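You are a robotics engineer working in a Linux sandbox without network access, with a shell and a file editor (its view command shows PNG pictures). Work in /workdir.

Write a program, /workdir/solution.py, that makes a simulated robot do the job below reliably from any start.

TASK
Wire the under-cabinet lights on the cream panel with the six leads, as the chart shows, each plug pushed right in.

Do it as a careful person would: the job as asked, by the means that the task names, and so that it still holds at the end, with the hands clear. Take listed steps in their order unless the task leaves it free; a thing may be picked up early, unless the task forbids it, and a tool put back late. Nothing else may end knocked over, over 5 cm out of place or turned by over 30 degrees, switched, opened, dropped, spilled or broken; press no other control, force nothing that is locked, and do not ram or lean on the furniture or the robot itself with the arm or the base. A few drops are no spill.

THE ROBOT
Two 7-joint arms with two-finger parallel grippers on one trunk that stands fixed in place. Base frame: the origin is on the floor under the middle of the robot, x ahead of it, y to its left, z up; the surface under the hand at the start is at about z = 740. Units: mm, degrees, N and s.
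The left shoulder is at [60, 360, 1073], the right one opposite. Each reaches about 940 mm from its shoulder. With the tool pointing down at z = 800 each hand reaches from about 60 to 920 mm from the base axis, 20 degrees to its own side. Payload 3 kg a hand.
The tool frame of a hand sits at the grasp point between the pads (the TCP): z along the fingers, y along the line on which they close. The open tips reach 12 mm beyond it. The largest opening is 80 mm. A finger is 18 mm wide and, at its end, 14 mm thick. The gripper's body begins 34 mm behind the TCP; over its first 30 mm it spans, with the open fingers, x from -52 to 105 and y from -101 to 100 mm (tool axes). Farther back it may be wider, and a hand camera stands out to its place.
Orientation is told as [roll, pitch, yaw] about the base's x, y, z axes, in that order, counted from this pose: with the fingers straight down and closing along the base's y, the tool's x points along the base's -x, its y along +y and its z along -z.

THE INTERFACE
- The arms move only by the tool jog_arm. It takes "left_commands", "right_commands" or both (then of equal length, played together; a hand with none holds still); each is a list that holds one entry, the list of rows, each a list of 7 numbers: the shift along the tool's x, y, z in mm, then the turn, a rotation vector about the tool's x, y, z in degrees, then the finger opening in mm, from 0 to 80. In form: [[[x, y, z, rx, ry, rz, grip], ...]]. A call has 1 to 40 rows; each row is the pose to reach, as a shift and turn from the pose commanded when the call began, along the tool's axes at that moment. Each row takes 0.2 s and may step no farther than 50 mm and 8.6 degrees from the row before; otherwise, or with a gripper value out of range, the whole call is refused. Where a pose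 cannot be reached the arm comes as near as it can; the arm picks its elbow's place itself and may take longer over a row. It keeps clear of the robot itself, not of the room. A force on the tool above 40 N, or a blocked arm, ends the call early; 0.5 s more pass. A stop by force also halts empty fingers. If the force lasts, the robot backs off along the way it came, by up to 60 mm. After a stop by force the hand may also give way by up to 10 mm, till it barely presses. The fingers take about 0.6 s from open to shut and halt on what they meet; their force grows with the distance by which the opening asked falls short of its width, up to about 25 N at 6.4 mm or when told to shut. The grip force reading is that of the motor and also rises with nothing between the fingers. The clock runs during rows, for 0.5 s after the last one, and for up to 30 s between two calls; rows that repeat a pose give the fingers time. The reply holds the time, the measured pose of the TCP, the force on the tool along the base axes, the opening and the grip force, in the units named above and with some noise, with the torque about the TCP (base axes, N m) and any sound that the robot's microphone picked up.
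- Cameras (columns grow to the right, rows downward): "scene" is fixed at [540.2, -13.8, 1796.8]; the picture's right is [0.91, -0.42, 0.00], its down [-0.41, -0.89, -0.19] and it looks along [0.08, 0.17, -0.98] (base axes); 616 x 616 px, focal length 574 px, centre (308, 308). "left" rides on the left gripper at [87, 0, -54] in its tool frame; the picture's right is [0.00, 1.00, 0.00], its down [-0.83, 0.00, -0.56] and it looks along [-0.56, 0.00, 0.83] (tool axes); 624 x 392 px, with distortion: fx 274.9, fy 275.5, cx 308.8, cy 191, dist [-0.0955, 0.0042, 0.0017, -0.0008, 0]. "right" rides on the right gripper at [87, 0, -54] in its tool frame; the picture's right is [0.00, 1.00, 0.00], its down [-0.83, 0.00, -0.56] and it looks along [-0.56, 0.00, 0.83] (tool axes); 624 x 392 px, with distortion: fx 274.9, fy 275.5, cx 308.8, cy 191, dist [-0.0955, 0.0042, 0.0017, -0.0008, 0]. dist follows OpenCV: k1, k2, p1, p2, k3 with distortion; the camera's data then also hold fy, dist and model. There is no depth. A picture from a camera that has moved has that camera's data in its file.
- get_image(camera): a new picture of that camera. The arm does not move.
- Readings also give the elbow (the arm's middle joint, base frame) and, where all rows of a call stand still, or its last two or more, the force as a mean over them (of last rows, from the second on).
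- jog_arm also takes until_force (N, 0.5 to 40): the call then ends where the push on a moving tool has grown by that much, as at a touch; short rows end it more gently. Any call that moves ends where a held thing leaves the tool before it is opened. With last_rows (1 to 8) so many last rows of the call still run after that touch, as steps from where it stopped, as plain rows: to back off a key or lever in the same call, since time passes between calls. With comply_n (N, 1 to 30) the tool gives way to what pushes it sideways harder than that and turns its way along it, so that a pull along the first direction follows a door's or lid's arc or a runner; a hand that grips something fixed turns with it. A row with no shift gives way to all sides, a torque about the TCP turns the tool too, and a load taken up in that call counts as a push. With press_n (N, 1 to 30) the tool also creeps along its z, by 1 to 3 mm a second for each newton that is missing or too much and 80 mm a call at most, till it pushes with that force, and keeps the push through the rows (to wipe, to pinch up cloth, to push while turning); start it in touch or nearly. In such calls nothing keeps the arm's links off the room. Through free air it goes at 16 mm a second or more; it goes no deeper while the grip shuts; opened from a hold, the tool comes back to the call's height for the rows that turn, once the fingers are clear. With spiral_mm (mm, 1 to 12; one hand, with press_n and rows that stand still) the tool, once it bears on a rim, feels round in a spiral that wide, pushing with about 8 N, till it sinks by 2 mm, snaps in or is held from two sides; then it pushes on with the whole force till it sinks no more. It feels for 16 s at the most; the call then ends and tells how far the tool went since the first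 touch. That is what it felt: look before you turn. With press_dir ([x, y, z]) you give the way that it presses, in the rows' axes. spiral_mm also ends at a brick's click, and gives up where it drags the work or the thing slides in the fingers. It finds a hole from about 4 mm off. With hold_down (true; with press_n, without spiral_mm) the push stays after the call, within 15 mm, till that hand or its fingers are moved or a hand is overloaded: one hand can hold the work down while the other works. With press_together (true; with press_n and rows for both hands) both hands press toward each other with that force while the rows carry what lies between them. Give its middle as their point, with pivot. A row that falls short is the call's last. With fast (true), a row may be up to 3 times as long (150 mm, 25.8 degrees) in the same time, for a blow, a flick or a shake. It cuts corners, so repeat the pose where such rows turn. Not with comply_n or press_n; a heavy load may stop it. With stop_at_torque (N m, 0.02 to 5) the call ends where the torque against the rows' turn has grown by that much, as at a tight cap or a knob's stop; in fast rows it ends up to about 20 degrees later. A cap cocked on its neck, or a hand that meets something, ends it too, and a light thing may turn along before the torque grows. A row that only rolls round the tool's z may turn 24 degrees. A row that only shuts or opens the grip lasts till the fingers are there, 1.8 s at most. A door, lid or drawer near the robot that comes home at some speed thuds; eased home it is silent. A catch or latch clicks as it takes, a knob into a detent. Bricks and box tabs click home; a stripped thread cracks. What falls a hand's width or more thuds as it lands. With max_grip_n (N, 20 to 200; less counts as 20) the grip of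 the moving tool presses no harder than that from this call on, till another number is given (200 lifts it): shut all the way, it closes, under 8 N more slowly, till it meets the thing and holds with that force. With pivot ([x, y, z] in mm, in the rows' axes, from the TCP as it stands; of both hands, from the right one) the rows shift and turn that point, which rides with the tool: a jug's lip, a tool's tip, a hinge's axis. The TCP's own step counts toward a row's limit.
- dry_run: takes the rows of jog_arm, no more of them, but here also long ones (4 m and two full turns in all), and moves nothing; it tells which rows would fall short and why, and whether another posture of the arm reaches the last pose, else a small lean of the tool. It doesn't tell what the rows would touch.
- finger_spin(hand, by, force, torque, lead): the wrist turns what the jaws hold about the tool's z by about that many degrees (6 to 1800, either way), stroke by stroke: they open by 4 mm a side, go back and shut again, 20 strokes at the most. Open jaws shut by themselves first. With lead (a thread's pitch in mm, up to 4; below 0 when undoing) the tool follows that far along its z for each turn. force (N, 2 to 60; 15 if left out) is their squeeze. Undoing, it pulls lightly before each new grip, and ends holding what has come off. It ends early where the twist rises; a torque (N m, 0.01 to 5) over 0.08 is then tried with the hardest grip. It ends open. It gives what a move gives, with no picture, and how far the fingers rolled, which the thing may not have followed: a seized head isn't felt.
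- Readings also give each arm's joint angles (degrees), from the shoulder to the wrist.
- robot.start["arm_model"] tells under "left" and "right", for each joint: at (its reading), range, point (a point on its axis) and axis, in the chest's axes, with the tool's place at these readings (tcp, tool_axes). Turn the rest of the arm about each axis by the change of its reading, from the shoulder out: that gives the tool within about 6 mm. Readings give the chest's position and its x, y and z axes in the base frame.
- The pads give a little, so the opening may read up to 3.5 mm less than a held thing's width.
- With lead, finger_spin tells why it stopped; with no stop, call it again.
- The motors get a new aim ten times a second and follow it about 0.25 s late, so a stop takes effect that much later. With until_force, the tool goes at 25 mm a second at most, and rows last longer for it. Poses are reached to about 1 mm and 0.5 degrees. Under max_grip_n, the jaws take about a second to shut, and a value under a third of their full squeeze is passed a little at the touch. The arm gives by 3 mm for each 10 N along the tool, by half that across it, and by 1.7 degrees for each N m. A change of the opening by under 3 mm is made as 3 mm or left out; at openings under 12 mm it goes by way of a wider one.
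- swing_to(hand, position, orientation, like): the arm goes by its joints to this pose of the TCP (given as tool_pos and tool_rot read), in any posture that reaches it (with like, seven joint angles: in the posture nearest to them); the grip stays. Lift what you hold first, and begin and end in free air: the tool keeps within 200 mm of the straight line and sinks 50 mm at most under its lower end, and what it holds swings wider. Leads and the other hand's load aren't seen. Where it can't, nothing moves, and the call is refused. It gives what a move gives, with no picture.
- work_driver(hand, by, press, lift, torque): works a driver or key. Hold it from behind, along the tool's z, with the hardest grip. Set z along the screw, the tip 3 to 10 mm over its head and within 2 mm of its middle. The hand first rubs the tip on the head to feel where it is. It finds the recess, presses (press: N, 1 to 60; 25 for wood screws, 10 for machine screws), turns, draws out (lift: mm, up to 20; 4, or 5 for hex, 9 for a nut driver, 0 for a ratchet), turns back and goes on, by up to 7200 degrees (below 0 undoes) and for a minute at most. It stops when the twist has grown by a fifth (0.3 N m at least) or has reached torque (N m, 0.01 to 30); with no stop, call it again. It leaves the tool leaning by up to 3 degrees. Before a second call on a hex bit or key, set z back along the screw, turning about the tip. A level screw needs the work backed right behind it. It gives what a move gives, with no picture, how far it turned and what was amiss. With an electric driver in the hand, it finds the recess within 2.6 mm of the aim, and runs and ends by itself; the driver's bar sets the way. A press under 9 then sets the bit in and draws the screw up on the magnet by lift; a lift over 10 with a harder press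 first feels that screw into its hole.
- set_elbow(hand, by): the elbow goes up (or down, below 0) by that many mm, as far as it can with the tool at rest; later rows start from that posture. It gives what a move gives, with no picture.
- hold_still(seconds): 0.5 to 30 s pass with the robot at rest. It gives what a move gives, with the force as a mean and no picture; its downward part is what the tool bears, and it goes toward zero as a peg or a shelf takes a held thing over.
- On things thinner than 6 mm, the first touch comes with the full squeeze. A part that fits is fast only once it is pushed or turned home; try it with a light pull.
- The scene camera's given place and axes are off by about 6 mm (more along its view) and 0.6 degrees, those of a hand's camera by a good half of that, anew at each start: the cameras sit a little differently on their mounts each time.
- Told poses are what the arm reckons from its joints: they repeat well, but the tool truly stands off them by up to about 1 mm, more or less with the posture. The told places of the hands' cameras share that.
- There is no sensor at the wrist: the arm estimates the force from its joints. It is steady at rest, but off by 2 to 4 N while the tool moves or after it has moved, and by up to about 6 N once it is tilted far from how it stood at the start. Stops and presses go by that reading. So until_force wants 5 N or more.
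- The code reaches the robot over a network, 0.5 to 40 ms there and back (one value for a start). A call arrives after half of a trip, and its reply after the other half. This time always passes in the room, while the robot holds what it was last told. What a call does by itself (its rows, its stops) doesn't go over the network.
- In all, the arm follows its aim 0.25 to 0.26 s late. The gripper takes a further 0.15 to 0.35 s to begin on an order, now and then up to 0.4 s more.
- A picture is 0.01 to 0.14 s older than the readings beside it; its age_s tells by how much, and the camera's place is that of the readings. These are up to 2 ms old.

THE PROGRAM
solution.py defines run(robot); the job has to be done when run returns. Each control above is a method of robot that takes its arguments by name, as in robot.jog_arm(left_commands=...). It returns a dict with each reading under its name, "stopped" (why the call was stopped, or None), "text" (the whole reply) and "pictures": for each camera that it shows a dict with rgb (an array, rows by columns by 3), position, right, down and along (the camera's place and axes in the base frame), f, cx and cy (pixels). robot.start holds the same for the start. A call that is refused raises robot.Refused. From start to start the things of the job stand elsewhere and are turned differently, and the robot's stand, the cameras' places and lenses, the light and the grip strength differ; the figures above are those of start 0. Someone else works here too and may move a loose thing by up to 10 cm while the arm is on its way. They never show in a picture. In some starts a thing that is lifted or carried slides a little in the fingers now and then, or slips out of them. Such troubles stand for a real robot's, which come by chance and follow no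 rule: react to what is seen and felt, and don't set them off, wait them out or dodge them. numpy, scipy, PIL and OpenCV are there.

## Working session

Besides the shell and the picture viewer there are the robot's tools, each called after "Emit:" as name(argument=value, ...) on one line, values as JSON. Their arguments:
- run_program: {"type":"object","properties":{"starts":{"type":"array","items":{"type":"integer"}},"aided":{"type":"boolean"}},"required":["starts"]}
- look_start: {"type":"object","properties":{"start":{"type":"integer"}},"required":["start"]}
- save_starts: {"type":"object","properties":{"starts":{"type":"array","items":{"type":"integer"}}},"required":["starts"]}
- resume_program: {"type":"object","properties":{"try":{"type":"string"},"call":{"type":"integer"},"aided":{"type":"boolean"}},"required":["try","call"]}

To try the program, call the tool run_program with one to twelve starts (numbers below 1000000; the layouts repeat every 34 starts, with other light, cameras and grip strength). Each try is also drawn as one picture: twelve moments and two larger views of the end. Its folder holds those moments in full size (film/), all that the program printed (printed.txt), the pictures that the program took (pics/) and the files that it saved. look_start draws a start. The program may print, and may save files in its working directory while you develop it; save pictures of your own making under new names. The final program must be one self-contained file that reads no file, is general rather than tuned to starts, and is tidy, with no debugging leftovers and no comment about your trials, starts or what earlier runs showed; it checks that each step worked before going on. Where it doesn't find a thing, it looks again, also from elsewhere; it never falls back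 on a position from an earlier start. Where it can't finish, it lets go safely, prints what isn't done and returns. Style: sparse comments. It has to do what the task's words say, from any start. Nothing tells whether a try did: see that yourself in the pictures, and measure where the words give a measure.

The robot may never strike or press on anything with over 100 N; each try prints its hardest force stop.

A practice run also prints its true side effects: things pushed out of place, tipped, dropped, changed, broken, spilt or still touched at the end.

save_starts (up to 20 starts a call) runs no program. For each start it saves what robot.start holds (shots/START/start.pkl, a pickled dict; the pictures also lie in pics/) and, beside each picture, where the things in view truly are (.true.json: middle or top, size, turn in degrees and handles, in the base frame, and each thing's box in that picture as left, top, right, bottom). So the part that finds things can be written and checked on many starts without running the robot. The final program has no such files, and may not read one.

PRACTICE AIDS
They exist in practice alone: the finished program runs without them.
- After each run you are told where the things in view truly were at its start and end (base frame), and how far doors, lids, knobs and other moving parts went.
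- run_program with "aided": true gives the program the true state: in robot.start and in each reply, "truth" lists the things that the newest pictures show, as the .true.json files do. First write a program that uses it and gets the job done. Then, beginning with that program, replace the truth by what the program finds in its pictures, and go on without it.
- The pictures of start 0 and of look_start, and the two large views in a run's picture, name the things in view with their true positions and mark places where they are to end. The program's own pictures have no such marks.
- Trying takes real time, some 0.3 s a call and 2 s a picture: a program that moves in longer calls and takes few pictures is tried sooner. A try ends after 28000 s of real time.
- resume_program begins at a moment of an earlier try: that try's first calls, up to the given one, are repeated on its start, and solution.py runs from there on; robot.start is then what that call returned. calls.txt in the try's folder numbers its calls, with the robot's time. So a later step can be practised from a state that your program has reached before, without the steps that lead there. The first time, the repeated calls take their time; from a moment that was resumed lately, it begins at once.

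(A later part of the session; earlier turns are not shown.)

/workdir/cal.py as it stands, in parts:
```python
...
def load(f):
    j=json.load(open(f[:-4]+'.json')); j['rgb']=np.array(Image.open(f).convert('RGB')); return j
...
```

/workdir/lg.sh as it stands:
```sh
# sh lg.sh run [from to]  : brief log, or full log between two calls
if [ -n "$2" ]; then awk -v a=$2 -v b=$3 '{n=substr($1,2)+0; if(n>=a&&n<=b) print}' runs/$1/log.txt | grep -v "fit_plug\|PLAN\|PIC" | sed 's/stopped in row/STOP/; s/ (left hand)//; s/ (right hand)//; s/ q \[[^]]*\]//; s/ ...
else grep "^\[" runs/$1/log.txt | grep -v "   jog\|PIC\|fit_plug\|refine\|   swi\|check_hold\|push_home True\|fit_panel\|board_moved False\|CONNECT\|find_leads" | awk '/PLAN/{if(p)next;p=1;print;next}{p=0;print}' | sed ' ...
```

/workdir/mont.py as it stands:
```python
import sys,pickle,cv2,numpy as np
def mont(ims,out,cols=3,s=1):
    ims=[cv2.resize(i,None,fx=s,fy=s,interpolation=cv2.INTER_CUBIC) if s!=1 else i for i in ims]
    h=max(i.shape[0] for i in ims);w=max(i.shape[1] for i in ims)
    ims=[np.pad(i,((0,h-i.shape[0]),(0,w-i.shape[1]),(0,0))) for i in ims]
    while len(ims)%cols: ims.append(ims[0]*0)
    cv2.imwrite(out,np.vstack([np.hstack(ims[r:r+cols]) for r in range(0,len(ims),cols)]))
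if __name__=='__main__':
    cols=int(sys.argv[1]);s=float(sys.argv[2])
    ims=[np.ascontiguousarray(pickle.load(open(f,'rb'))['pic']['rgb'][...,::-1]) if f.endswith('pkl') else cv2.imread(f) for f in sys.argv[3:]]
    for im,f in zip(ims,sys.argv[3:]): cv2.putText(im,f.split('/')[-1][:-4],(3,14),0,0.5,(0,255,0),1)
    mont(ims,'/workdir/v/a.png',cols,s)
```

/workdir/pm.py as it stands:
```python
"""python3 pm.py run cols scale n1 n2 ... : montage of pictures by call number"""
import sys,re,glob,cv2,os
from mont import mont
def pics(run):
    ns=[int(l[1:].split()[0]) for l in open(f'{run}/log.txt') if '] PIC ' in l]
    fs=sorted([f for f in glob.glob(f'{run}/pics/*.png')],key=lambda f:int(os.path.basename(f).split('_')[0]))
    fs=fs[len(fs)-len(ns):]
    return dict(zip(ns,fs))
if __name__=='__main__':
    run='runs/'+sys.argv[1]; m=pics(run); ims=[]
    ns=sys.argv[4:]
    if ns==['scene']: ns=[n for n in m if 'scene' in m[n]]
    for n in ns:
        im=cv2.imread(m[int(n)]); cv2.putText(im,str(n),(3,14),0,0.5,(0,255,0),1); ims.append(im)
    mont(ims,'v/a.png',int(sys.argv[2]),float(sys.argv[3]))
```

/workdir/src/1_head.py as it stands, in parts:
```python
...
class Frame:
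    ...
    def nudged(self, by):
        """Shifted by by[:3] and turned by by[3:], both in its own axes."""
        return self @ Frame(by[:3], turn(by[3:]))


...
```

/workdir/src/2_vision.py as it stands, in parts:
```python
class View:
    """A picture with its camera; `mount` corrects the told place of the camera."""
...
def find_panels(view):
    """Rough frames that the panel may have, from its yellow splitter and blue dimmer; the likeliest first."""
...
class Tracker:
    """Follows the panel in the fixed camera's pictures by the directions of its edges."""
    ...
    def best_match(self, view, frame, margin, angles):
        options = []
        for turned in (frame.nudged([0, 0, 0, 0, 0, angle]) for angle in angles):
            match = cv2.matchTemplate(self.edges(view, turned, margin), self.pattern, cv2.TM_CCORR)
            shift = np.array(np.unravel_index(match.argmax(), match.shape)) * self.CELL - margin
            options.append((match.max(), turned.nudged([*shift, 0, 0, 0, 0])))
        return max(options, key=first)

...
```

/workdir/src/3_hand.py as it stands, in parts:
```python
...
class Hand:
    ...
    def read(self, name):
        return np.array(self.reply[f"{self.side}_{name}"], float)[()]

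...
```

Emit:
run_program(starts=[112,113,114,115,117,118,119,120], aided=true)

```text
start 112: the program ran to its end; ended at 670 s after 521 calls; force stops 0; side effects: none; picture: runs/036_start112/film.png
truly, at the start (base frame, mm): red supply lead middle [570.0, 345.0, 749.0]; red supply plug middle [570.0, 511.0, 754.0], turned -75.0 degrees; red supply plug middle [570.0, 179.0, 754.0], turned -52.0 degrees; red supply lead middle [622.0, 345.0, 749.0]; red supply plug middle [622.0, 511.0, 754.0], turned -75.0 degrees; red supply plug middle [622.0, 179.0, 754.0], turned -53.0 degrees; grey sensor lead middle [674.0, 345.0, 749.0]; grey sensor plug middle [674.0, 513.0, 754.0], turned -79.0 degrees; grey sensor plug middle [674.0, 177.0, 754.0], turned -57.0 degrees; white lamp lead middle [570.0, -85.0, 749.0]; white lamp plug middle [570.0, 80.0, 754.0], turned -71.0 degrees; white lamp plug middle [570.0, -250.0, 754.0], turned -59.0 degrees; white lamp lead middle [622.0, -85.0, 749.0]; white lamp plug middle [622.0, 80.0, 754.0], turned -71.0 degrees; white lamp plug middle [622.0, -250.0, 754.0], turned -59.0 degrees; white lamp lead middle [674.0, -85.0, 749.0]
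truly, at the end (base frame, mm): red supply lead middle [570.0, 345.0, 749.0]; red supply plug middle [570.0, 511.0, 754.0], turned -173.0 degrees; red supply plug middle [570.0, 179.0, 754.0], turned -2.0 degrees; red supply lead middle [622.0, 345.0, 749.0]; red supply plug middle [622.0, 511.0, 754.0], turned -105.0 degrees; red supply plug middle [622.0, 179.0, 754.0], turned -75.0 degrees; grey sensor lead middle [674.0, 345.0, 749.0]; grey sensor plug middle [674.0, 513.0, 754.0], turned -102.0 degrees; grey sensor plug middle [674.0, 177.0, 754.0], turned -78.0 degrees; white lamp lead middle [570.0, -85.0, 749.0]; white lamp plug middle [570.0, 80.0, 754.0], turned -158.0 degrees; white lamp plug middle [570.0, -250.0, 754.0], turned -4.0 degrees; white lamp lead middle [750.0, -7.0, 825.0]; white lamp plug middle [817.0, 54.0, 798.0], turned -89.0 degrees; white lamp plug middle [762.0, -96.0, 768.0], turned -136.0 degrees; white lamp lead middle [751.0, -80.0, 783.0]
SPLITTER B: dropped
SPLITTER B: a white plug was not found
SPLITTER B: a white plug was not found
BRASS PUCK: dropped
BRASS PUCK: a white plug was not found
BRASS PUCK: a white plug was not found
BRASS PUCK: the plug does not come out of SPLITTER B
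BRASS PUCK: a white plug was not found
BRASS PUCK: a white plug was not found
BRASS PUCK: the plug does not come out of SPLITTER B
FAILED: lost

start 113: the program ran to its end; ended at 1128 s after 945 calls; force stops 0; side effects: none; picture: runs/036_start113/film.png
truly, at the start (base frame, mm): red supply lead middle [570.0, 345.0, 749.0]; red supply plug middle [570.0, 511.0, 754.0], turned -75.0 degrees; red supply plug middle [570.0, 179.0, 754.0], turned -52.0 degrees; red supply lead middle [622.0, 345.0, 749.0]; red supply plug middle [622.0, 511.0, 754.0], turned -75.0 degrees; red supply plug middle [622.0, 179.0, 754.0], turned -53.0 degrees; grey sensor lead middle [674.0, 345.0, 749.0]; grey sensor plug middle [674.0, 513.0, 754.0], turned -79.0 degrees; grey sensor plug middle [674.0, 177.0, 754.0], turned -57.0 degrees; white lamp lead middle [570.0, -85.0, 749.0]; white lamp plug middle [570.0, 80.0, 754.0], turned -71.0 degrees; white lamp plug middle [570.0, -250.0, 754.0], turned -59.0 degrees; white lamp lead middle [622.0, -85.0, 749.0]; white lamp plug middle [622.0, 80.0, 754.0], turned -71.0 degrees; white lamp plug middle [622.0, -250.0, 754.0], turned -59.0 degrees; white lamp lead middle [674.0, -85.0, 749.0]
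truly, at the end (base frame, mm): red supply lead middle [570.0, 345.0, 749.0]; red supply plug middle [570.0, 511.0, 754.0], turned -103.0 degrees; red supply plug middle [570.0, 179.0, 754.0], turned -33.0 degrees; red supply lead middle [845.0, 138.0, 799.0]; red supply plug middle [774.0, 185.0, 767.0], turned -71.0 degrees; red supply plug middle [764.0, 97.0, 795.0], turned -170.0 degrees; grey sensor lead middle [674.0, 345.0, 749.0]; grey sensor plug middle [674.0, 513.0, 754.0], turned -103.0 degrees; grey sensor plug middle [674.0, 177.0, 754.0], turned 103.0 degrees; white lamp lead middle [778.0, 59.0, 858.0]; white lamp plug middle [815.0, 95.0, 791.0], turned -89.0 degrees; white lamp plug middle [745.0, 112.0, 790.0], turned 90.0 degrees; white lamp lead middle [846.0, -23.0, 853.0]; white lamp plug middle [815.0, 55.0, 791.0], turned 92.0 degrees; white lamp plug middle [813.0, -55.0, 791.0], turned 90.0 degrees; white lamp lead middle [786.0, -80.0, 841.0]
SPLITTER B: dropped
SPLITTER B: a white plug was not found
SPLITTER B: a white plug was not found
SPLITTER B: no room to lay the lead
SPLITTER B: a white plug was not found
SPLITTER B: a white plug was not found
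SPLITTER IN: dropped
SPLITTER IN: dropped
SPLITTER IN: no room to take either end of the lead
SPLITTER IN: no room to take either end of the lead
SPLITTER IN: no room to take either end of the lead
SPLITTER IN: no room to take either end of the lead
SPLITTER IN: no room to take either end of the lead
SPLITTER IN: a red plug was not found
SPLITTER IN: no room to take either end of the lead
SPLITTER IN: a red plug was not found
FAILED SPLITTER IN

start 114: the program ran to its end; ended at 810 s after 599 calls; force stops 0; side effects: none; picture: runs/036_start114/film.png
truly, at the start (base frame, mm): red supply lead middle [570.0, 345.0, 749.0]; red supply plug middle [570.0, 511.0, 754.0], turned -75.0 degrees; red supply plug middle [570.0, 179.0, 754.0], turned -53.0 degrees; red supply lead middle [622.0, 345.0, 749.0]; red supply plug middle [622.0, 511.0, 754.0], turned -75.0 degrees; red supply plug middle [622.0, 179.0, 754.0], turned -53.0 degrees; grey sensor lead middle [674.0, 345.0, 749.0]; grey sensor plug middle [674.0, 513.0, 754.0], turned -79.0 degrees; grey sensor plug middle [674.0, 177.0, 754.0], turned -57.0 degrees; white lamp lead middle [570.0, -85.0, 749.0]; white lamp plug middle [570.0, 80.0, 754.0], turned -71.0 degrees; white lamp plug middle [570.0, -251.0, 754.0], turned -59.0 degrees; white lamp lead middle [622.0, -85.0, 749.0]; white lamp plug middle [622.0, 80.0, 754.0], turned -71.0 degrees; white lamp plug middle [622.0, -251.0, 754.0], turned -59.0 degrees; white lamp lead middle [674.0, -85.0, 749.0]
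truly, at the end (base frame, mm): red supply lead middle [570.0, 345.0, 749.0]; red supply plug middle [570.0, 511.0, 754.0], turned -103.0 degrees; red supply plug middle [569.0, 179.0, 754.0], turned -53.0 degrees; red supply lead middle [786.0, 168.0, 790.0]; red supply plug middle [814.0, 135.0, 790.0], turned 0.0 degrees; red supply plug middle [705.0, 262.0, 759.0], turned -97.0 degrees; grey sensor lead middle [670.0, 345.0, 749.0]; grey sensor plug middle [674.0, 513.0, 754.0], turned 168.0 degrees; grey sensor plug middle [673.0, 177.0, 754.0], turned -169.0 degrees; white lamp lead middle [770.0, 60.0, 809.0]; white lamp plug middle [814.0, 95.0, 791.0], turned -90.0 degrees; white lamp plug middle [743.0, 112.0, 791.0], turned -90.0 degrees; white lamp lead middle [823.0, -13.0, 875.0]; white lamp plug middle [813.0, 55.0, 791.0], turned -89.0 degrees; white lamp plug middle [811.0, -55.0, 791.0], turned -91.0 degrees; white lamp lead middle [787.0, -70.0, 869.0]
BAR: dropped
DIMMER OUT: dropped
DIMMER OUT: dropped
DIMMER OUT: the fingers closed to 18.6 mm
DIMMER OUT: the fingers closed to 18.6 mm
DIMMER OUT: the fingers closed to 18.6 mm
DIMMER OUT: the fingers closed to 18.6 mm
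DIMMER OUT: the fingers closed to 18.3 mm
DIMMER OUT: the fingers closed to 18.3 mm
DIMMER OUT: the fingers closed to 18.6 mm
DIMMER OUT: the fingers closed to 18.3 mm
FAILED DIMMER OUT

start 115: the program ran to its end; ended at 1423 s after 1045 calls; force stops 1, the hardest at 40 N; side effects: none; picture: runs/036_start115/film.png
truly, at the start (base frame, mm): red supply lead middle [570.0, 345.0, 749.0]; red supply plug middle [570.0, 511.0, 754.0], turned -75.0 degrees; red supply plug middle [570.0, 179.0, 754.0], turned -53.0 degrees; red supply lead middle [622.0, 345.0, 749.0]; red supply plug middle [622.0, 511.0, 754.0], turned -75.0 degrees; red supply plug middle [622.0, 179.0, 754.0], turned -53.0 degrees; grey sensor lead middle [674.0, 345.0, 749.0]; grey sensor plug middle [674.0, 513.0, 754.0], turned -79.0 degrees; grey sensor plug middle [674.0, 177.0, 754.0], turned -57.0 degrees; white lamp lead middle [570.0, -85.0, 749.0]; white lamp plug middle [570.0, 80.0, 754.0], turned -71.0 degrees; white lamp plug middle [570.0, -251.0, 754.0], turned -59.0 degrees; white lamp lead middle [622.0, -85.0, 749.0]; white lamp plug middle [622.0, 80.0, 754.0], turned -71.0 degrees; white lamp plug middle [622.0, -251.0, 754.0], turned -59.0 degrees; white lamp lead middle [674.0, -85.0, 749.0]
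truly, at the end (base frame, mm): red supply lead middle [830.0, 341.0, 876.0]; red supply plug middle [813.0, 400.0, 790.0], turned -59.0 degrees; red supply plug middle [813.0, 307.0, 790.0], turned 180.0 degrees; red supply lead middle [822.0, 171.0, 807.0]; red supply plug middle [814.0, 134.0, 790.0], turned -1.0 degrees; red supply plug middle [813.0, 222.0, 790.0], turned -30.0 degrees; grey sensor lead middle [787.0, 333.0, 874.0]; grey sensor plug middle [743.0, 399.0, 788.0], turned -75.0 degrees; grey sensor plug middle [813.0, 265.0, 788.0], turned 180.0 degrees; white lamp lead middle [783.0, 54.0, 825.0]; white lamp plug middle [744.0, 111.0, 791.0], turned -90.0 degrees; white lamp plug middle [814.0, 94.0, 790.0], turned -92.0 degrees; white lamp lead middle [816.0, -17.0, 875.0]; white lamp plug middle [814.0, 55.0, 791.0], turned -88.0 degrees; white lamp plug middle [812.0, -56.0, 791.0], turned -90.0 degrees; white lamp lead middle [786.0, -70.0, 869.0]
BRASS PUCK: the right hand was stopped on its way
BRASS PUCK: the plug is out of reach
BLACK PUCK: the board has been moved
BLACK PUCK: dropped
SPLITTER A: dropped
SPLITTER A: a white plug was not found
SPLITTER A: a white plug was not found
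SPLITTER A: no room to lay the lead
SPLITTER A: a white plug was not found
SPLITTER A: a white plug was not found
SPLITTER A: the fingers closed to 15.1 mm
DIMMER OUT: dropped

start 117: the program ran to its end; ended at 1222 s after 822 calls; force stops 0; side effects: none; picture: runs/036_start117/film.png
truly, at the start (base frame, mm): red supply lead middle [570.0, 345.0, 749.0]; red supply plug middle [570.0, 511.0, 754.0], turned -75.0 degrees; red supply plug middle [570.0, 179.0, 754.0], turned -52.0 degrees; red supply lead middle [622.0, 345.0, 749.0]; red supply plug middle [622.0, 511.0, 754.0], turned -75.0 degrees; red supply plug middle [622.0, 179.0, 754.0], turned -53.0 degrees; grey sensor lead middle [674.0, 345.0, 749.0]; grey sensor plug middle [674.0, 513.0, 754.0], turned -79.0 degrees; grey sensor plug middle [674.0, 177.0, 754.0], turned -57.0 degrees; white lamp lead middle [570.0, -85.0, 749.0]; white lamp plug middle [570.0, 80.0, 754.0], turned -71.0 degrees; white lamp plug middle [570.0, -250.0, 754.0], turned -59.0 degrees; white lamp lead middle [622.0, -85.0, 749.0]; white lamp plug middle [622.0, 80.0, 754.0], turned -71.0 degrees; white lamp plug middle [622.0, -250.0, 754.0], turned -59.0 degrees; white lamp lead middle [674.0, -85.0, 749.0]
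truly, at the end (base frame, mm): red supply lead middle [570.0, 348.0, 749.0]; red supply plug middle [570.0, 513.0, 754.0], turned -89.0 degrees; red supply plug middle [576.0, 185.0, 754.0], turned -26.0 degrees; red supply lead middle [741.0, 283.0, 774.0]; red supply plug middle [851.0, 282.0, 791.0], turned -149.0 degrees; red supply plug middle [696.0, 204.0, 754.0], turned 33.0 degrees; grey sensor lead middle [667.0, 346.0, 749.0]; grey sensor plug middle [674.0, 513.0, 754.0], turned -137.0 degrees; grey sensor plug middle [636.0, 181.0, 754.0], turned -126.0 degrees; white lamp lead middle [753.0, 59.0, 812.0]; white lamp plug middle [818.0, 94.0, 797.0], turned -93.0 degrees; white lamp plug middle [748.0, 112.0, 792.0], turned 87.0 degrees; white lamp lead middle [816.0, -14.0, 882.0]; white lamp plug middle [818.0, 55.0, 797.0], turned -89.0 degrees; white lamp plug middle [814.0, -56.0, 797.0], turned -91.0 degrees; white lamp lead middle [783.0, -70.0, 873.0]
SPLITTER IN: dropped
DIMMER OUT: the plug does not come out of SPLITTER IN
DIMMER OUT: the plug does not come out of SPLITTER IN
DIMMER OUT: the plug does not come out of SPLITTER IN
SPLITTER IN: dropped
SPLITTER IN: the fingers closed to 15.4 mm
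SPLITTER IN: a red plug was not found
SPLITTER IN: a red plug was not found
DIMMER OUT: the fingers closed to 0.0 mm
DIMMER OUT: the plug did not go in
DIMMER OUT: dropped
FAILED DIMMER OUT

start 118: the program ran to its end; ended at 350 s after 309 calls; force stops 0; side effects: none; picture: runs/036_start118/film.png
truly, at the start (base frame, mm): red supply lead middle [570.0, 345.0, 749.0]; red supply plug middle [570.0, 511.0, 754.0], turned -75.0 degrees; red supply plug middle [570.0, 179.0, 754.0], turned -52.0 degrees; red supply lead middle [622.0, 345.0, 749.0]; red supply plug middle [622.0, 511.0, 754.0], turned -75.0 degrees; red supply plug middle [622.0, 179.0, 754.0], turned -53.0 degrees; grey sensor lead middle [674.0, 345.0, 749.0]; grey sensor plug middle [674.0, 513.0, 754.0], turned -79.0 degrees; grey sensor plug middle [674.0, 177.0, 754.0], turned -57.0 degrees; white lamp lead middle [570.0, -85.0, 749.0]; white lamp plug middle [570.0, 80.0, 754.0], turned -71.0 degrees; white lamp plug middle [570.0, -250.0, 754.0], turned -59.0 degrees; white lamp lead middle [622.0, -85.0, 749.0]; white lamp plug middle [622.0, 80.0, 754.0], turned -71.0 degrees; white lamp plug middle [622.0, -250.0, 754.0], turned -59.0 degrees; white lamp lead middle [674.0, -85.0, 749.0]
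truly, at the end (base frame, mm): red supply lead middle [570.0, 345.0, 749.0]; red supply plug middle [570.0, 511.0, 754.0], turned -3.0 degrees; red supply plug middle [569.0, 180.0, 754.0], turned 167.0 degrees; red supply lead middle [622.0, 345.0, 749.0]; red supply plug middle [622.0, 511.0, 754.0], turned -6.0 degrees; red supply plug middle [621.0, 180.0, 754.0], turned 178.0 degrees; grey sensor lead middle [674.0, 345.0, 749.0]; grey sensor plug middle [674.0, 513.0, 754.0], turned -17.0 degrees; grey sensor plug middle [673.0, 177.0, 754.0], turned -146.0 degrees; white lamp lead middle [569.0, -85.0, 749.0]; white lamp plug middle [569.0, 81.0, 754.0], turned -3.0 degrees; white lamp plug middle [569.0, -250.0, 754.0], turned -146.0 degrees; white lamp lead middle [766.0, -20.0, 770.0]; white lamp plug middle [876.0, 83.0, 756.0], turned 167.0 degrees; white lamp plug middle [685.0, -154.0, 752.0], turned -17.0 degrees; white lamp lead middle [766.0, -86.0, 794.0]
SPLITTER B: dropped
SPLITTER B: a white plug was not found
SPLITTER B: a white plug was not found
SPLITTER B: no room to lay the lead
SPLITTER B: a white plug was not found
SPLITTER B: a white plug was not found
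SPLITTER B: no room to lay the lead
FAILED: lost

start 119: the program ran to its end; ended at 797 s after 566 calls; force stops 0; side effects: none; picture: runs/036_start119/film.png
truly, at the start (base frame, mm): red supply lead middle [570.0, 345.0, 749.0]; red supply plug middle [570.0, 511.0, 754.0], turned -75.0 degrees; red supply plug middle [570.0, 179.0, 754.0], turned -53.0 degrees; red supply lead middle [622.0, 345.0, 749.0]; red supply plug middle [622.0, 511.0, 754.0], turned -75.0 degrees; red supply plug middle [622.0, 179.0, 754.0], turned -53.0 degrees; grey sensor lead middle [674.0, 345.0, 749.0]; grey sensor plug middle [674.0, 513.0, 754.0], turned -79.0 degrees; grey sensor plug middle [674.0, 177.0, 754.0], turned -57.0 degrees; white lamp lead middle [570.0, -85.0, 749.0]; white lamp plug middle [570.0, 80.0, 754.0], turned -71.0 degrees; white lamp plug middle [570.0, -251.0, 754.0], turned -59.0 degrees; white lamp lead middle [622.0, -85.0, 749.0]; white lamp plug middle [622.0, 80.0, 754.0], turned -71.0 degrees; white lamp plug middle [622.0, -251.0, 754.0], turned -59.0 degrees; white lamp lead middle [674.0, -85.0, 749.0]
truly, at the end (base frame, mm): red supply plug middle [569.0, 180.0, 754.0], turned 177.0 degrees; red supply lead middle [622.0, 346.0, 749.0]; red supply plug middle [621.0, 180.0, 754.0], turned -44.0 degrees; grey sensor lead middle [674.0, 346.0, 749.0]; grey sensor plug middle [673.0, 514.0, 754.0], turned -15.0 degrees; grey sensor plug middle [672.0, 177.0, 754.0], turned -173.0 degrees; white lamp lead middle [797.0, 62.0, 805.0]; white lamp plug middle [773.0, 160.0, 768.0], turned -153.0 degrees; white lamp plug middle [815.0, 96.0, 798.0], turned 90.0 degrees; white lamp lead middle [818.0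, -11.0, 882.0]; white lamp plug middle [815.0, 56.0, 797.0], turned -88.0 degrees; white lamp plug middle [813.0, -54.0, 797.0], turned -90.0 degrees; white lamp lead middle [782.0, -68.0, 874.0]; white lamp plug middle [815.0, 16.0, 797.0], turned -90.0 degrees; white lamp plug middle [758.0, -129.0, 793.0], turned -90.0 degrees
SPLITTER A: dropped
BAR: a white plug was not found
BAR: a white plug was not found
BAR: the plug does not come out of SPLITTER A
BAR: the board has been moved
BAR: the board has been moved
BAR: the board has been moved
BAR: the board has been moved
BAR: the board has been moved
BAR: the board has been moved
BAR: the board has been moved
FAILED BAR

start 120: the program ran to its end; ended at 960 s after 816 calls; force stops 0; side effects: none; picture: runs/036_start120/film.png
truly, at the start (base frame, mm): red supply lead middle [570.0, 345.0, 749.0]; red supply plug middle [570.0, 511.0, 754.0], turned -75.0 degrees; red supply plug middle [570.0, 179.0, 754.0], turned -53.0 degrees; red supply lead middle [622.0, 345.0, 749.0]; red supply plug middle [622.0, 511.0, 754.0], turned -75.0 degrees; red supply plug middle [622.0, 179.0, 754.0], turned -53.0 degrees; grey sensor lead middle [674.0, 345.0, 749.0]; grey sensor plug middle [674.0, 513.0, 754.0], turned -79.0 degrees; grey sensor plug middle [674.0, 177.0, 754.0], turned -57.0 degrees; white lamp lead middle [570.0, -85.0, 749.0]; white lamp plug middle [570.0, 80.0, 754.0], turned -71.0 degrees; white lamp plug middle [570.0, -251.0, 754.0], turned -59.0 degrees; white lamp lead middle [622.0, -85.0, 749.0]; white lamp plug middle [622.0, 80.0, 754.0], turned -71.0 degrees; white lamp plug middle [622.0, -251.0, 754.0], turned -59.0 degrees; white lamp lead middle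 [674.0, -85.0, 749.0]
truly, at the end (base frame, mm): red supply lead middle [570.0, 345.0, 749.0]; red supply plug middle [570.0, 511.0, 754.0], turned -129.0 degrees; red supply plug middle [570.0, 179.0, 754.0], turned 178.0 degrees; red supply lead middle [622.0, 345.0, 749.0]; red supply plug middle [622.0, 511.0, 754.0], turned -110.0 degrees; red supply plug middle [622.0, 179.0, 754.0], turned -2.0 degrees; grey sensor lead middle [674.0, 345.0, 749.0]; grey sensor plug middle [674.0, 513.0, 754.0], turned -123.0 degrees; grey sensor plug middle [674.0, 177.0, 754.0], turned -39.0 degrees; white lamp lead middle [566.0, -83.0, 749.0]; white lamp plug middle [570.0, 82.0, 754.0], turned 164.0 degrees; white lamp plug middle [569.0, -248.0, 754.0], turned 8.0 degrees; white lamp lead middle [851.0, 90.0, 795.0]; white lamp plug middle [762.0, 85.0, 768.0], turned 83.0 degrees; white lamp plug middle [814.0, 54.0, 791.0], turned -89.0 degrees; white lamp lead middle [812.0, 44.0, 833.0]
SPLITTER B: dropped
SPLITTER B: a white plug was not found
SPLITTER B: a white plug was not found
SPLITTER B: no room to lay the lead
SPLITTER B: a white plug was not found
SPLITTER B: a white plug was not found
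SPLITTER B: dropped
BRASS PUCK: a white plug was not found
BLACK PUCK: a white plug was not found
BLACK PUCK: a white plug was not found
BLACK PUCK: no room to lay the lead
SPLITTER C: a white plug was not found
SPLITTER C: a white plug was not found
SPLITTER C: a white plug was not found
SPLITTER C: a white plug was not found
FAILED: lost
```

```bash
cd /workdir && grep -n "TROUBLE\|board_moved True" runs/036_start115/log.txt | head -5; n=$(grep -m1 "TROUBLE" runs/036_start115/log.txt | cut -c2- | cut -d' ' -f1); awk -v a=$((n-22)) -v b=$((n+30)) '{n=substr($1,2)+0; if(n>=a&&n<=b) print}' runs/036_start115/log.txt | grep -v "fit_plug\|PIC\|refine" | sed "s/{'hand.*}//; s/  */ /g" | cut -c1-200; grep -h "board_moved" runs/036_start115/log.txt | awk '{print $1,$4,$5,$6,$8}' | head -30 | tr '\n' ';'
```

```text
231:[148 211s] TROUBLE the right hand was stopped on its way
315:[195 264s] TROUBLE the plug is out of reach
443:[275 367s] board_moved True [805.9 136.1 779. ] -0.56 (1.5)
444:[275 367s] TROUBLE the board has been moved
455:[285 385s] board_moved True [811.9 136.1 779. ] -1.81 (0.2)
[126 182s] jog l 4 [816.0, 55.9, 819.6] [0.8, -41.3, -90.5] F [-0.9, 1.8, 12.5] o 8.4 q [-6, 74, 40, 57, 3, 48, -87] 
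[127 184s] jog l 4 [816.3, 56.4, 819.4] [0.9, -41.3, -90.5] F [-2.6, 2.6, 19.1] o 8.4 q [-6, 74, 40, 57, 3, 48, -87] 
[128 185s] jog l 4 [815.5, 56.3, 819.4] [1.1, -41.4, -90.6] F [-1.8, 1.8, 23.6] o 8.4 q [-6, 74, 40, 58, 4, 48, -87] 
[129 186s] jog l 3 [815.6, 56.3, 819.3] [1.1, -41.4, -90.6] F [-3.8, 3.6, 27.1] o 8.4 q [-6, 74, 40, 58, 4, 48, -87] 
[130 187s] jog l 3 [815.6, 56.3, 819.3] [1.3, -41.5, -90.7] F [-2.4, 3.1, 30.0] o 8.4 q [-6, 74, 40, 58, 4, 47, -88] 
[130 187s] HEIGHT [ 0.3 1.4 -1.3] [-2.4 3.1 30. ] 8.4 snap
[131 189s] jog l 9 [815.9, 57.2, 822.1] [1.5, -41.3, -90.6] F [-0.3, 1.3, -1.3] o 8.4 q [-7, 73, 40, 59, 4, 47, -87] 
[132 190s] jog l 2 [816.1, 57.0, 821.9] [1.5, -41.6, -90.6] F [-1.1, 1.3, -1.0] o 22.3 q [-7, 73, 41, 59, 4, 47, -87] 
[132 190s] press True (0.0)
[133 192s] jog l 3 [815.5, 79.9, 848.4] [1.5, -41.6, -90.6] F [-0.3, 1.9, -1.7] o 22.3 q [-10, 69, 41, 64, 4, 48, -88] 
[134 193s] jog l 3 [814.9, 80.1, 949.0] [1.4, -41.4, -90.5] F [-1.1, 2.0, -1.4] o 22.3 q [-12, 60, 43, 66, 5, 53, -83] 
[134 193s] DONE SPLITTER B lean/side/z [-0.9 -0.4 0. ] real 360
[134 193s] ==== CONNECT BRASS PUCK
[135 194s] jog l 1 [814.9, 80.1, 969.9] [1.4, -41.5, -90.5] F [-0.3, 1.7, -1.0] o 22.3 q [-12, 58, 43, 66, 6, 54, -82] 
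[136 197s] jog l 15 [429.6, 430.9, 997.3] [-0.2, -0.2, 0.2] F [0.7, 0.3, -0.8] o 22.3 q [-40, -28, 30, 155, 18, 51, -24] 
[137 199s] swi r 0 [619.9, -199.6, 1000.0] [0.1, 0.1, -0.1] F [0.6, 0.0, 0.6] o 80.0 q [18, 10, -2, 116, 1, 54, 16] 
[138 201s] jog r 4 [660.0, -206.2, 931.5] [0.0, -7.1, 18.4] F [0.0, 1.1, 0.0] o 29.9 q [14, 19, 0, 117, 1, 37, -5] 
[140 202s] jog r 4 [686.5, -102.6, 910.9] [-0.2, 5.9, 18.6] F [-1.1, 1.3, 0.3] o 29.9 q [21, 36, 2, 90, -1, 60, 4] 
[142 202s] board_moved False [811.9 136. 779. ] -1.81 (0.2)
[142 202s] locate right [ 657.7 -152. 754.1] yaw -138.4 el 0.0 roll -0.0 (0.7)
[142 202s] PLAN 27.4 Grasp(angle=50, back=24, skew=0, flip=False) seat [1.0]
[142 202s] plan_move 16.5 [ 617.8 -107.6 754.1] yaw -154.0 el 0.0 roll -0.0 Grasp(angle=90, back=15, skew=0, flip=False) (0.3)
[143 206s] jog r 7 [658.8, -151.0, 807.1] [0.0, -0.1, 41.6] F [-0.5, 1.1, 1.4] o 29.9 q [15, 37, 4, 108, -4, 36, -19] 
[145 207s] jog r 4 [659.3, -150.6, 777.3] [0.0, -0.1, 41.6] F [0.0, 1.4, 1.1] o 22.9 q [15, 40, 4, 106, -5, 33, -19] 
[146 208s] jog r 5 {'until_force': 10} [659.1, -150.4, 761.6] [0.0, -0.1, 41.6] F [0.9, 0.3, 1.1] o 22.9 q [15, 42, 4, 106, -5, 32, -19] 
[147 210s] jog r 2 [659.1, -150.4, 761.7] [0.0, -0.1, 41.6] F [1.1, 0.2, 1.2] o 11.3 q [15, 42, 4, 106, -5, 32, -19] 
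[148 211s] jog r 4 [658.6, -150.1, 801.6] [0.0, -0.1, 41.5] F [1.1, 1.6, 0.5] o 0.0 q [15, 37, 4, 107, -5, 35, -19] stopped in row 4 (right hand): the held thing left the tool; the commanded pose is n
[148 211s] TROUBLE the right hand was stopped on its way
[149 212s] jog r 2 [658.6, -150.0, 801.7] [0.0, -0.1, 41.5] F [1.1, 1.7, 0.7] o 29.9 q [15, 37, 4, 107, -5, 35, -19] 
[150 214s] jog r 3 [658.7, -150.7, 919.5] [0.0, -0.1, 41.5] F [1.0, 1.4, -0.7] o 29.9 q [14, 25, 6, 108, -3, 47, -20] 
[151 215s] jog r 2 [658.6, -150.4, 971.3] [0.0, -0.1, 41.5] F [0.4, 1.3, 1.1] o 29.9 q [14, 21, 6, 106, -3, 53, -20] 
[152 217s] jog r 10 [429.7, -429.4, 998.9] [0.3, 0.0, 0.1] F [0.5, 0.9, 0.8] o 29.9 q [-4, -25, -7, 155, -4, 49, -8] 
[153 217s] board_moved False [811.9 136. 779. ] -1.81 (0.2)
[154 219s] swi r 0 [620.2, -199.8, 999.8] [0.1, -0.2, 0.2] F [0.7, 0.6, 0.0] o 29.9 q [18, 10, -2, 116, 0, 53, 16] 
[155 221s] jog r 4 [608.4, -120.3, 931.0] [-0.1, -7.1, 19.5] F [0.8, -0.6, 0.9] o 29.9 q [21, 16, 3, 122, -2, 35, 6] 
[157 222s] jog r 4 [693.1, -186.5, 911.0] [0.0, 6.0, 19.5] F [-0.2, 0.8, 0.8] o 29.9 q [15, 32, 1, 96, -1, 58, -4] 
[159 222s] board_moved False [811.9 136. 779. ] -1.56 (0.2)
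[159 222s] locate right [ 650.7 -157.5 754.1] yaw -140.1 el 0.0 roll -0.0 (0.5)
[159 222s] PLAN 25.1 Grasp(angle=50, back=24, skew=0, flip=False) seat [1.0]
[159 222s] plan_move 16.5 [ 617.8 -107.6 754.1] yaw -154.0 el 0.0 roll -0.0 Grasp(angle=90, back=15, skew=0, flip=False) (0.3)
[160 225s] jog r 7 [652.2, -155.6, 806.9] [0.0, 0.0, 39.7] F [-0.2, 0.3, 0.3] o 29.9 q [15, 36, 4, 110, -5, 35, -18] 
[162 226s] jog r 4 [651.8, -155.5, 777.4] [0.0, 0.0, 39.7] F [0.2, 0.7, 1.9] o 22.9 q [15, 39, 4, 108, -5, 32, -17] 
[163 228s] jog r 5 {'until_force': 10} [652.1, -155.8, 762.2] [0.0, 0.0, 39.7] F [-0.6, 1.0, 0.7] o 22.9 q [15, 41, 4, 108, -5, 31, -17] 
[164 230s] jog r 2 [652.1, -155.8, 762.2] [0.0, 0.0, 39.7] F [-0.5, 0.9, 0.9] o 11.0 q [15, 41, 4, 108, -5, 31, -17] 
[165 231s] jog r 4 [652.0, -155.6, 802.3] [0.0, 0.0, 39.7] F [-1.1, 2.1, -0.2] o 11.0 q [14, 36, 5, 109, -5, 34, -18] 
[166 232s] jog r 3 [620.4, -107.2, 797.3] [0.1, -0.2, 25.9] F [0.0, 0.4, -0.7] o 11.0 q [22, 35, 2, 112, -2, 32, 0] 
[167 233s] jog r 2 [619.1, -106.1, 791.9] [-0.3, 0.1, 26.0] F [0.0, 0.6, 0.6] o 11.0 q [22, 36, 2, 112, -3, 32, 0] 
[168 236s] jog r 11 {'until_force': 9} [619.8, -106.6, 762.5] [0.1, -0.1, 26.0] F [-0.2, 0.7, 1.6] o 11.0 q [22, 40, 2, 111, -3, 30, 0] 
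[169 237s] jog r 2 [619.8, -106.6, 762.5] [0.1, -0.1, 26.0] F [0.0, 0.5, 0.1] o 22.9 q [22, 40, 2, 111, -3, 30, 0] 
[170 238s] jog r 4 [619.6, -107.7, 918.6] [0.1, 0.0, 26.0] F [-0.3, -0.1, 0.9] o 22.9 q [21, 22, 4, 113, -2, 46, -1] 
[171 239s] jog r 1 [620.0, -106.4, 920.0] [0.1, -0.1, 26.0] F [-0.4, -0.3, 0.6] o 22.9 q [21, 22, 4, 112, -2, 46, 0] 
[172 240s] jog r 3 [565.1, -82.7, 932.1] [0.1, -6.8, 24.5] F [1.7, 0.3, -0.1] o 29.9 q [24, 13, 5, 126, -3, 34, 6] 
[174 242s] jog r 4 [655.2, -139.8, 911.0] [0.1, 6.0, 23.9] F [1.3, 0.6, 0.7] o 29.9 q [18, 28, 2, 102, -2, 56, -2] 
[176 242s] board_moved False [811.9 136. 779. ] -1.56 (0.2)
[176 242s] locate right [ 616.8 -107.1 754.1] yaw -154.6 el 0.0 roll -0.0 (0.5)
[176 242s] PLAN 8.2 Grasp(angle=45, back=21, skew=0, flip=False) seat [1.0]
[176 242s] plan_move 19.7 [583. -50.8 754.1] yaw -169.0 el 0.0 roll -0.0 Grasp(angle=90, back=15, skew=0, flip=False) (0.4)
[177 244s] jog r 5 [618.6, -106.2, 806.1] [-0.1, 0.0, 25.0] F [0.8, 1.6, 2.1] o 29.9 q [23, 34, 2, 112, -2, 33, 1] 
[15 False [798.7 97. ];[32 False [811.9 136. ];[45 False [811.9 136. ];[50 False [811.9 136. ];[56 False [811.9 136. ];[61 False [811.9 136. ];[70 False [811.9 136. ];[99 False [811.9 136. ];[108 False [811.9 136. ];[142 False [811.9 136. ];[153 False [811.9 136. ];[159 False [811.9 136. ];[176 False [811.9 136. ];[192 False [811.9 136. ];[200 False [811.9 136. ];[206 False [811.9 136. ];[216 False [813.9 136. ];[249 False [811.9 136. ];[266 False [811.9 136. ];[275 True [805.9 136.1 ];[285 True [811.9 136.1 ];[291 False [811.9 136.1 ];[308 False [811.9 136.1 ];[317 False [807.9 136.1 ];[327 False [811.9 136.1 ];[333 False [811.9 136.1 ];[342 False [811.9 136.1 ];[375 False [811.9 136.1 ];[384 False [811.9 136.1 ];[394 False [811.9 136.1 ];
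```

```bash
cd /workdir && grep -h "board_moved" runs/036_start119/log.txt | sed 's/board_moved//; s/779. \]//; s/(.*//; s/  */ /g' | tail -19 | tr '\n' ';'; echo; n=$(grep -m1 "TOW" runs/036_start112/log.txt | cut -c2- | cut -d' ' -f1); grep "TOW" runs/036*/log.txt | cut -c10-130 | sed 's/  */ /g; s/.log.txt//' | head -40; n=$(grep "TOW " runs/036_start112/log.txt | sed -n 2p | cut -c2- | cut -d' ' -f1); W=200 sh lg.sh 036_start112 $n $((n+12))
```

```text
[465 672s] False [814. 142.9 0.00 ;[470 676s] False [814. 142.9 0.00 ;[475 680s] False [814. 140.9 0.00 ;[481 685s] False [814. 140.9 0.00 ;[489 695s] True [799.9 142.5 2.50 ;[494 702s] True [810.1 134.7 1.00 ;[500 708s] True [811.9 142.7 0.25 ;[505 715s] False [811.9 142.7 0.25 ;[512 722s] True [810. 132.7 -0.00 ;[516 729s] True [812. 142.7 0.25 ;[522 734s] True [810. 130.7 0.25 ;[526 741s] True [812. 142.7 0.25 ;[532 749s] True [810. 132.7 0.25 ;[536 756s] True [812. 142.7 0.25 ;[542 763s] True [810. 130.7 0.50 ;[546 770s] False [810. 136.7 0.25 ;[553 777s] False [812. 142.7 0.25 ;[561 790s] True [808. 134.7 0.75 ;[566 797s] False [808. 134.7 0.50 ;
start112:[185 231s] TOW [784.7 66.1 754. ] yaw 90.1 el 0.0 roll -0.0 None
start112:[210 285s] TOWED [ 623.9 -248.3 751.8] yaw -93.0 el 0.0 roll 90.0
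start112:[371 480s] TOW [814.9 -65.8 753.8] yaw -162.9 el 0.0 roll -0.0 SPLITTER B
start112:[477 612s] TOW [814.9 -65.8 753.8] yaw -162.9 el 0.0 roll -0.0 SPLITTER B
start113:[194 228s] TOW [815.7 63.6 753.4] yaw 90.2 el 0.0 roll -0.0 None
start113:[283 312s] TOW [640.1 63.9 753.4] yaw 0.0 el 0.0 roll -0.0 None
start113:[307 362s] TOWED [ 623.6 -250.7 751.4] yaw -93.0 el 0.0 roll 90.0
start113:[693 900s] TOW [776. 184.8 765.4] yaw -160.0 el 13.8 roll 12.7 None
start113:[709 918s] TOW [775.4 184.8 764.1] yaw -160.3 el 14.3 roll 88.7 None
start113:[749 952s] TOW [776.3 183.5 762.2] yaw -160.6 el 16.0 roll 97.1 None
start113:[765 968s] TOW [775.3 184.9 764. ] yaw -159.9 el 14.6 roll 89.3 None
start113:[805 1004s] TOW [775.6 183.7 763.6] yaw -161.9 el 14.9 roll 95.0 None
start113:[861 1054s] TOW [774.8 184.9 766. ] yaw -158.0 el 0.7 roll -14.5 None
start113:[905 1093s] TOW [777.3 185.6 761.2] yaw -161.6 el 10.5 roll 19.9 None
start115:[462 580s] TOW [765.7 106.5 754.2] yaw 90.2 el 0.0 roll -0.0 None
start115:[549 665s] TOW [638.7 106.6 754.2] yaw 0.0 el 0.0 roll -0.0 None
start115:[572 719s] TOWED [655.2 421.1 752.2] yaw 87.0 el 0.0 roll 90.0
start117:[402 578s] TOW [893.8 146.9 747.4] yaw 64.4 el 1.5 roll 108.0 SPLITTER IN
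start117:[418 612s] TOW [892.8 147.2 748.6] yaw 62.4 el -1.4 roll 8.0 SPLITTER IN
start117:[434 645s] TOW [892.6 147.3 749.8] yaw 63.3 el 0.4 roll 6.9 SPLITTER IN
start117:[450 679s] TOW [893.9 146.8 749.4] yaw 67.4 el -1.4 roll 2.2 SPLITTER IN
start117:[466 732s] TOWED [607.6 460.8 752. ] yaw 96.0 el 0.0 roll 90.0
start117:[606 878s] TOW [814.2 146.7 754.2] yaw 87.0 el -11.1 roll 88.8 None
start117:[628 924s] TOWED [624. 461.7 752. ] yaw 93.0 el 0.0 roll 90.0
start118:[171 217s] TOW [809.9 67.1 753.5] yaw 90.1 el 0.0 roll -0.0 None
start118:[260 302s] TOW [641.1 67.5 753.7] yaw 0.0 el 0.0 roll -0.0 None
start119:[447 640s] TOW [ 670. -102.8 753.7] yaw -92.1 el 0.0 roll -0.0 SPLITTER A
start120:[184 224s] TOW [763.7 65.5 751.6] yaw 90.0 el 0.0 roll -0.0 None
start120:[273 304s] TOW [640.1 65.4 753.3] yaw 0.0 el 0.0 roll -0.0 None
start120:[298 356s] TOWED [ 623.6 -249.1 751.3] yaw -93.0 el 0.0 roll 90.0
start120:[596 717s] TOW [ 688.1 -215.3 751.3] yaw -116.5 el 0.0 roll 90.0 SPLITTER C
start120:[665 806s] TOW [876.5 134. 751.4] yaw 170.0 el 21.8 roll 103.5 None
start120:[783 929s] TOW [876.5 134. 751.4] yaw 170.0 el 21.8 roll 103.5 None
[371 480s] board_moved False [809.4 145. 779. ] 0.62 (0.2)
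[371 480s] TOW [814.9 -65.8 753.8] yaw -162.9 el 0.0 roll -0.0 SPLITTER B
[372 481s] jog r 1 [430.8, -429.5, 1000.6] [0.1, 0.2, -0.2] F [-0.1, 0.6, 0.9] o 30.3 
[373 484s] swi l 0 {'hand': 'left', 'position': [620.0, 200.0, 1000.0], 'orientation': [0, 0, 0], 'like': [15.935936245916782, 8.911618138162014, 0.0, 125.0, 0.0, 55.0, 15.935936245916782]} [620.4, 19
[374 487s] jog l 16 [776.5, 55.5, 823.0] [-0.3, -50.0, 0.2] F [-0.2, -0.5, 1.3] o 26.0 
[375 490s] jog l 10 {'until_force': 10} [802.8, 55.7, 800.9] [-0.3, -50.0, 0.2] F [-2.3, -0.3, 1.2] o 26.0 
[376 491s] jog l 2 [802.8, 55.4, 800.9] [-0.4, -50.0, 0.2] F [-2.3, -1.1, 1.2] o 15.0 
[377 495s] jog l 18 {'until_force': 30} [802.1, 56.0, 824.2] [0.2, -49.9, 0.0] F [-1.1, 2.2, -11.3] o 15.0 
[378 499s] jog l 17 {'until_force': 30} [804.4, 55.0, 809.3] [-0.3, -50.8, 0.2] F [3.6, 1.5, 10.2] o 15.0 
[378 499s] TROUBLE the plug does not come out of SPLITTER B
[379 502s] jog l 2 [803.4, 54.8, 811.0] [-0.2, -50.7, 0.2] F [-0.9, 1.2, 0.4] o 29.9 
[380 503s] jog l 3 [803.1, 55.9, 919.9] [0.3, -50.0, -0.2] F [0.1, 0.0, -0.1] o 29.9 
[381 504s] jog l 2 [802.4, 55.0, 968.8] [0.2, -50.0, -0.2] F [0.5, -0.1, -0.6] o 29.9 
[382 507s] jog l 14 [430.4, 429.1, 1001.6] [0.0, 0.0, 0.2] F [2.1, 0.1, -0.6] o 29.9 
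[383 507s] board_moved False [813.4 143. 779. ] 0.62 (0.2)
```

```bash
cd /workdir && n=$(grep -m1 "closed to 18" runs/036_start114/log.txt | cut -c2- | cut -d' ' -f1); sh lg.sh 036_start114 | awk -v a=$((n-25)) -v b=$((n+16)) '{n=substr($1,2)+0; if(n>=a&&n<=b) print}'; p=$(grep "PIC left" runs/036_start114/log.txt | awk -v b=$n '{n=substr($1,2)+0; if(n<=b) print n}' | tail -3); python3 pm.py 036_start114 3 1 $p; sh lg.sh 036_start115 | awk '{n=substr($1,2)+0; if(n>=176&&n<=200) print}';  W=150 sh lg.sh 036_start115 193 195
```

```text
[458 646s] INSERT DIMMER OUT lean 150 1.0
[464 654s] DROP 0.36 [731.3 227.5 874.5]
[465 654s] TROUBLE dropped
[477 666s] locate left [706.1 260.9 758.5] yaw -174.6 el -16.2 roll 85.6 (0.6)
[477 666s] PLAN 4.7 50, back=21, skew=0 seat [4.7]
[477 666s] plan_move 12.3 [571.6 57.6 751.8] yaw -175.0 el 0.0 roll 90.0 90, back=15, skew=0 (0.3)
[482 673s] TROUBLE the fingers closed to 18.6 mm
[493 686s] locate left [706.1 261.5 758.5] yaw -178.4 el -6.1 roll 93.4 (0.5)
[493 686s] PLAN 9.8 50, back=21, skew=0 seat [2.9]
[498 693s] TROUBLE the fingers closed to 18.6 mm
[176 242s] locate right [ 616.8 -107.1 754.1] yaw -154.6 (0.5)
[176 242s] PLAN 8.2 45, back=21, skew=0 seat [1.0]
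[176 242s] plan_move 19.7 [583. -50.8 754.1] yaw -169.0 90, back=15, skew=0 (0.4)
[192 259s] locate right [585.6 -53.1 754.1] yaw -177.8 (0.5)
[192 259s] PLAN 1.4 45, back=21, skew=0 seat [1.0]
[195 264s] TROUBLE the plug is out of reach
[193 262s] jog r 10 [593.3, -52.4, 809.6] [-0.2, 44.7, 1.8] F [-0.2, 1.5, -1.0] o 30.2 
[194 262s] refine white [585. -53.5 756.4] yaw -176.2 el 9.8 roll -4.2 q 1.14 (0.1)
[195 264s] jog r 3 [585.1, -57.7, 780.7] [-0.7, 54.5, 3.0] F [-0.3, 1.1, 0.1] o 23.2 
[195 264s] TROUBLE the plug is out of reach
```

View /workdir/v/a.png

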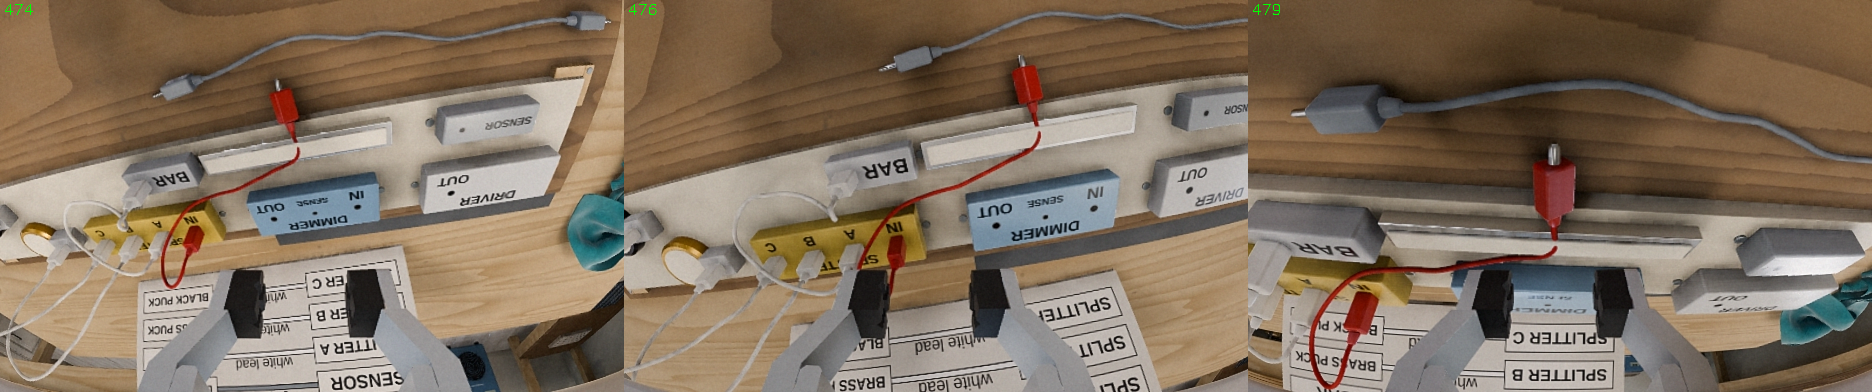

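```bash
cd /workdir && cat > trk3.py <<'E'
import sys
exec(open('cal.py').read().split('def one')[0])
def one(run):
    m=pics(run); ns=[n for n in m if 'scene' in m[n]]
    tow=[int(l[1:].split()[0]) for l in open(run+'/log.txt') if '] TOW ' in l and 'None' not in l]
    ns=[n for n in ns if not tow or n<tow[0]]
    v=View(load(m[ns[0]])); F=find_panels(v)
    if not F: return run,'no panel'
    P=F[0]; T=Tracker(v,P); E=(T.pattern**2).sum(); rows=[]
    for n in ns[1::3]:
        w=View(load(m[n]))
        best=T.best_match(w,T.best_match(w,P,160,[0])[1],10,np.arange(-1.5,1.6,.25))[0]
        rows.append([best/E]+[best/T.best_match(w,P.nudged([x,y,0,0,0,a]),6,(-.5,0,.5))[0] for x,y,a in ((0,0,0),(0,12,0),(0,-20,0),(0,40,0),(12,0,0),(0,0,2))])
    rows=np.array(rows); return run,f'score {rows[:,0].min():.2f}..{rows[:,0].max():.2f} still max {rows[:,1].max():.2f} moved min {rows[:,2:].min(0).round(2).tolist()} med {np.median(rows[:,2:],0).round(2).tolist()}'
if __name__=='__main__':
    with Pool(2) as P:
        for r in P.map(one,sorted(glob.glob('runs/03[56]*'))): print(*r)
E
OMP_NUM_THREADS=1 python3 trk3.py
```

```text
runs/035_start116 score 0.56..0.84 still max 1.04 moved min [1.2999999523162842, 1.559999942779541, 1.8300000429153442, 1.6799999475479126, 1.2899999618530273] med [1.4500000476837158, 1.909999966621399, 2.4100000858306885, 2.0299999713897705, 1.7300000190734863]
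runs/035_start117 score 0.56..0.86 still max 1.00 moved min [1.4500000476837158, 1.7200000286102295, 2.2100000381469727, 1.840000033378601, 1.5700000524520874] med [1.4900000095367432, 1.8300000429153442, 2.490000009536743, 2.2200000286102295, 1.9500000476837158]
runs/036_start112 score 0.67..0.92 still max 1.00 moved min [1.3700000047683716, 1.7699999809265137, 2.0299999713897705, 2.180000066757202, 1.6299999952316284] med [1.440000057220459, 1.8799999952316284, 2.3399999141693115, 2.4800000190734863, 1.909999966621399]
runs/036_start113 score 0.59..0.93 still max 1.00 moved min [1.2999999523162842, 1.7400000095367432, 1.940000057220459, 1.7599999904632568, 1.5199999809265137] med [1.3799999952316284, 1.940000057220459, 2.4700000286102295, 2.450000047683716, 1.8899999856948853]
runs/036_start114 no panel
runs/036_start115 score 0.42..0.99 still max 1.03 moved min [1.2599999904632568, 1.7100000381469727, 2.3399999141693115, 1.6200000047683716, 1.100000023841858] med [1.2799999713897705, 1.7699999809265137, 2.509999990463257, 1.940000057220459, 1.7899999618530273]
runs/036_start117 score 0.64..0.91 still max 1.00 moved min [1.340000033378601, 1.899999976158142, 2.299999952316284, 2.009999990463257, 1.7899999618530273] med [1.409999966621399, 1.940000057220459, 2.549999952316284, 2.4800000190734863, 1.9199999570846558]
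runs/036_start118 score 0.58..0.98 still max 1.01 moved min [1.340000033378601, 1.8799999952316284, 2.049999952316284, 1.7400000095367432, 1.440000057220459] med [1.399999976158142, 2.049999952316284, 2.309999942779541, 2.5399999618530273, 1.850000023841858]
runs/036_start119 no panel
runs/036_start120 score 0.67..0.93 still max 1.00 moved min [1.3700000047683716, 1.75, 2.0299999713897705, 2.130000114440918, 1.590000033378601] med [1.4299999475479126, 1.9199999570846558, 2.299999952316284, 2.450000047683716, 1.8600000143051147]
```

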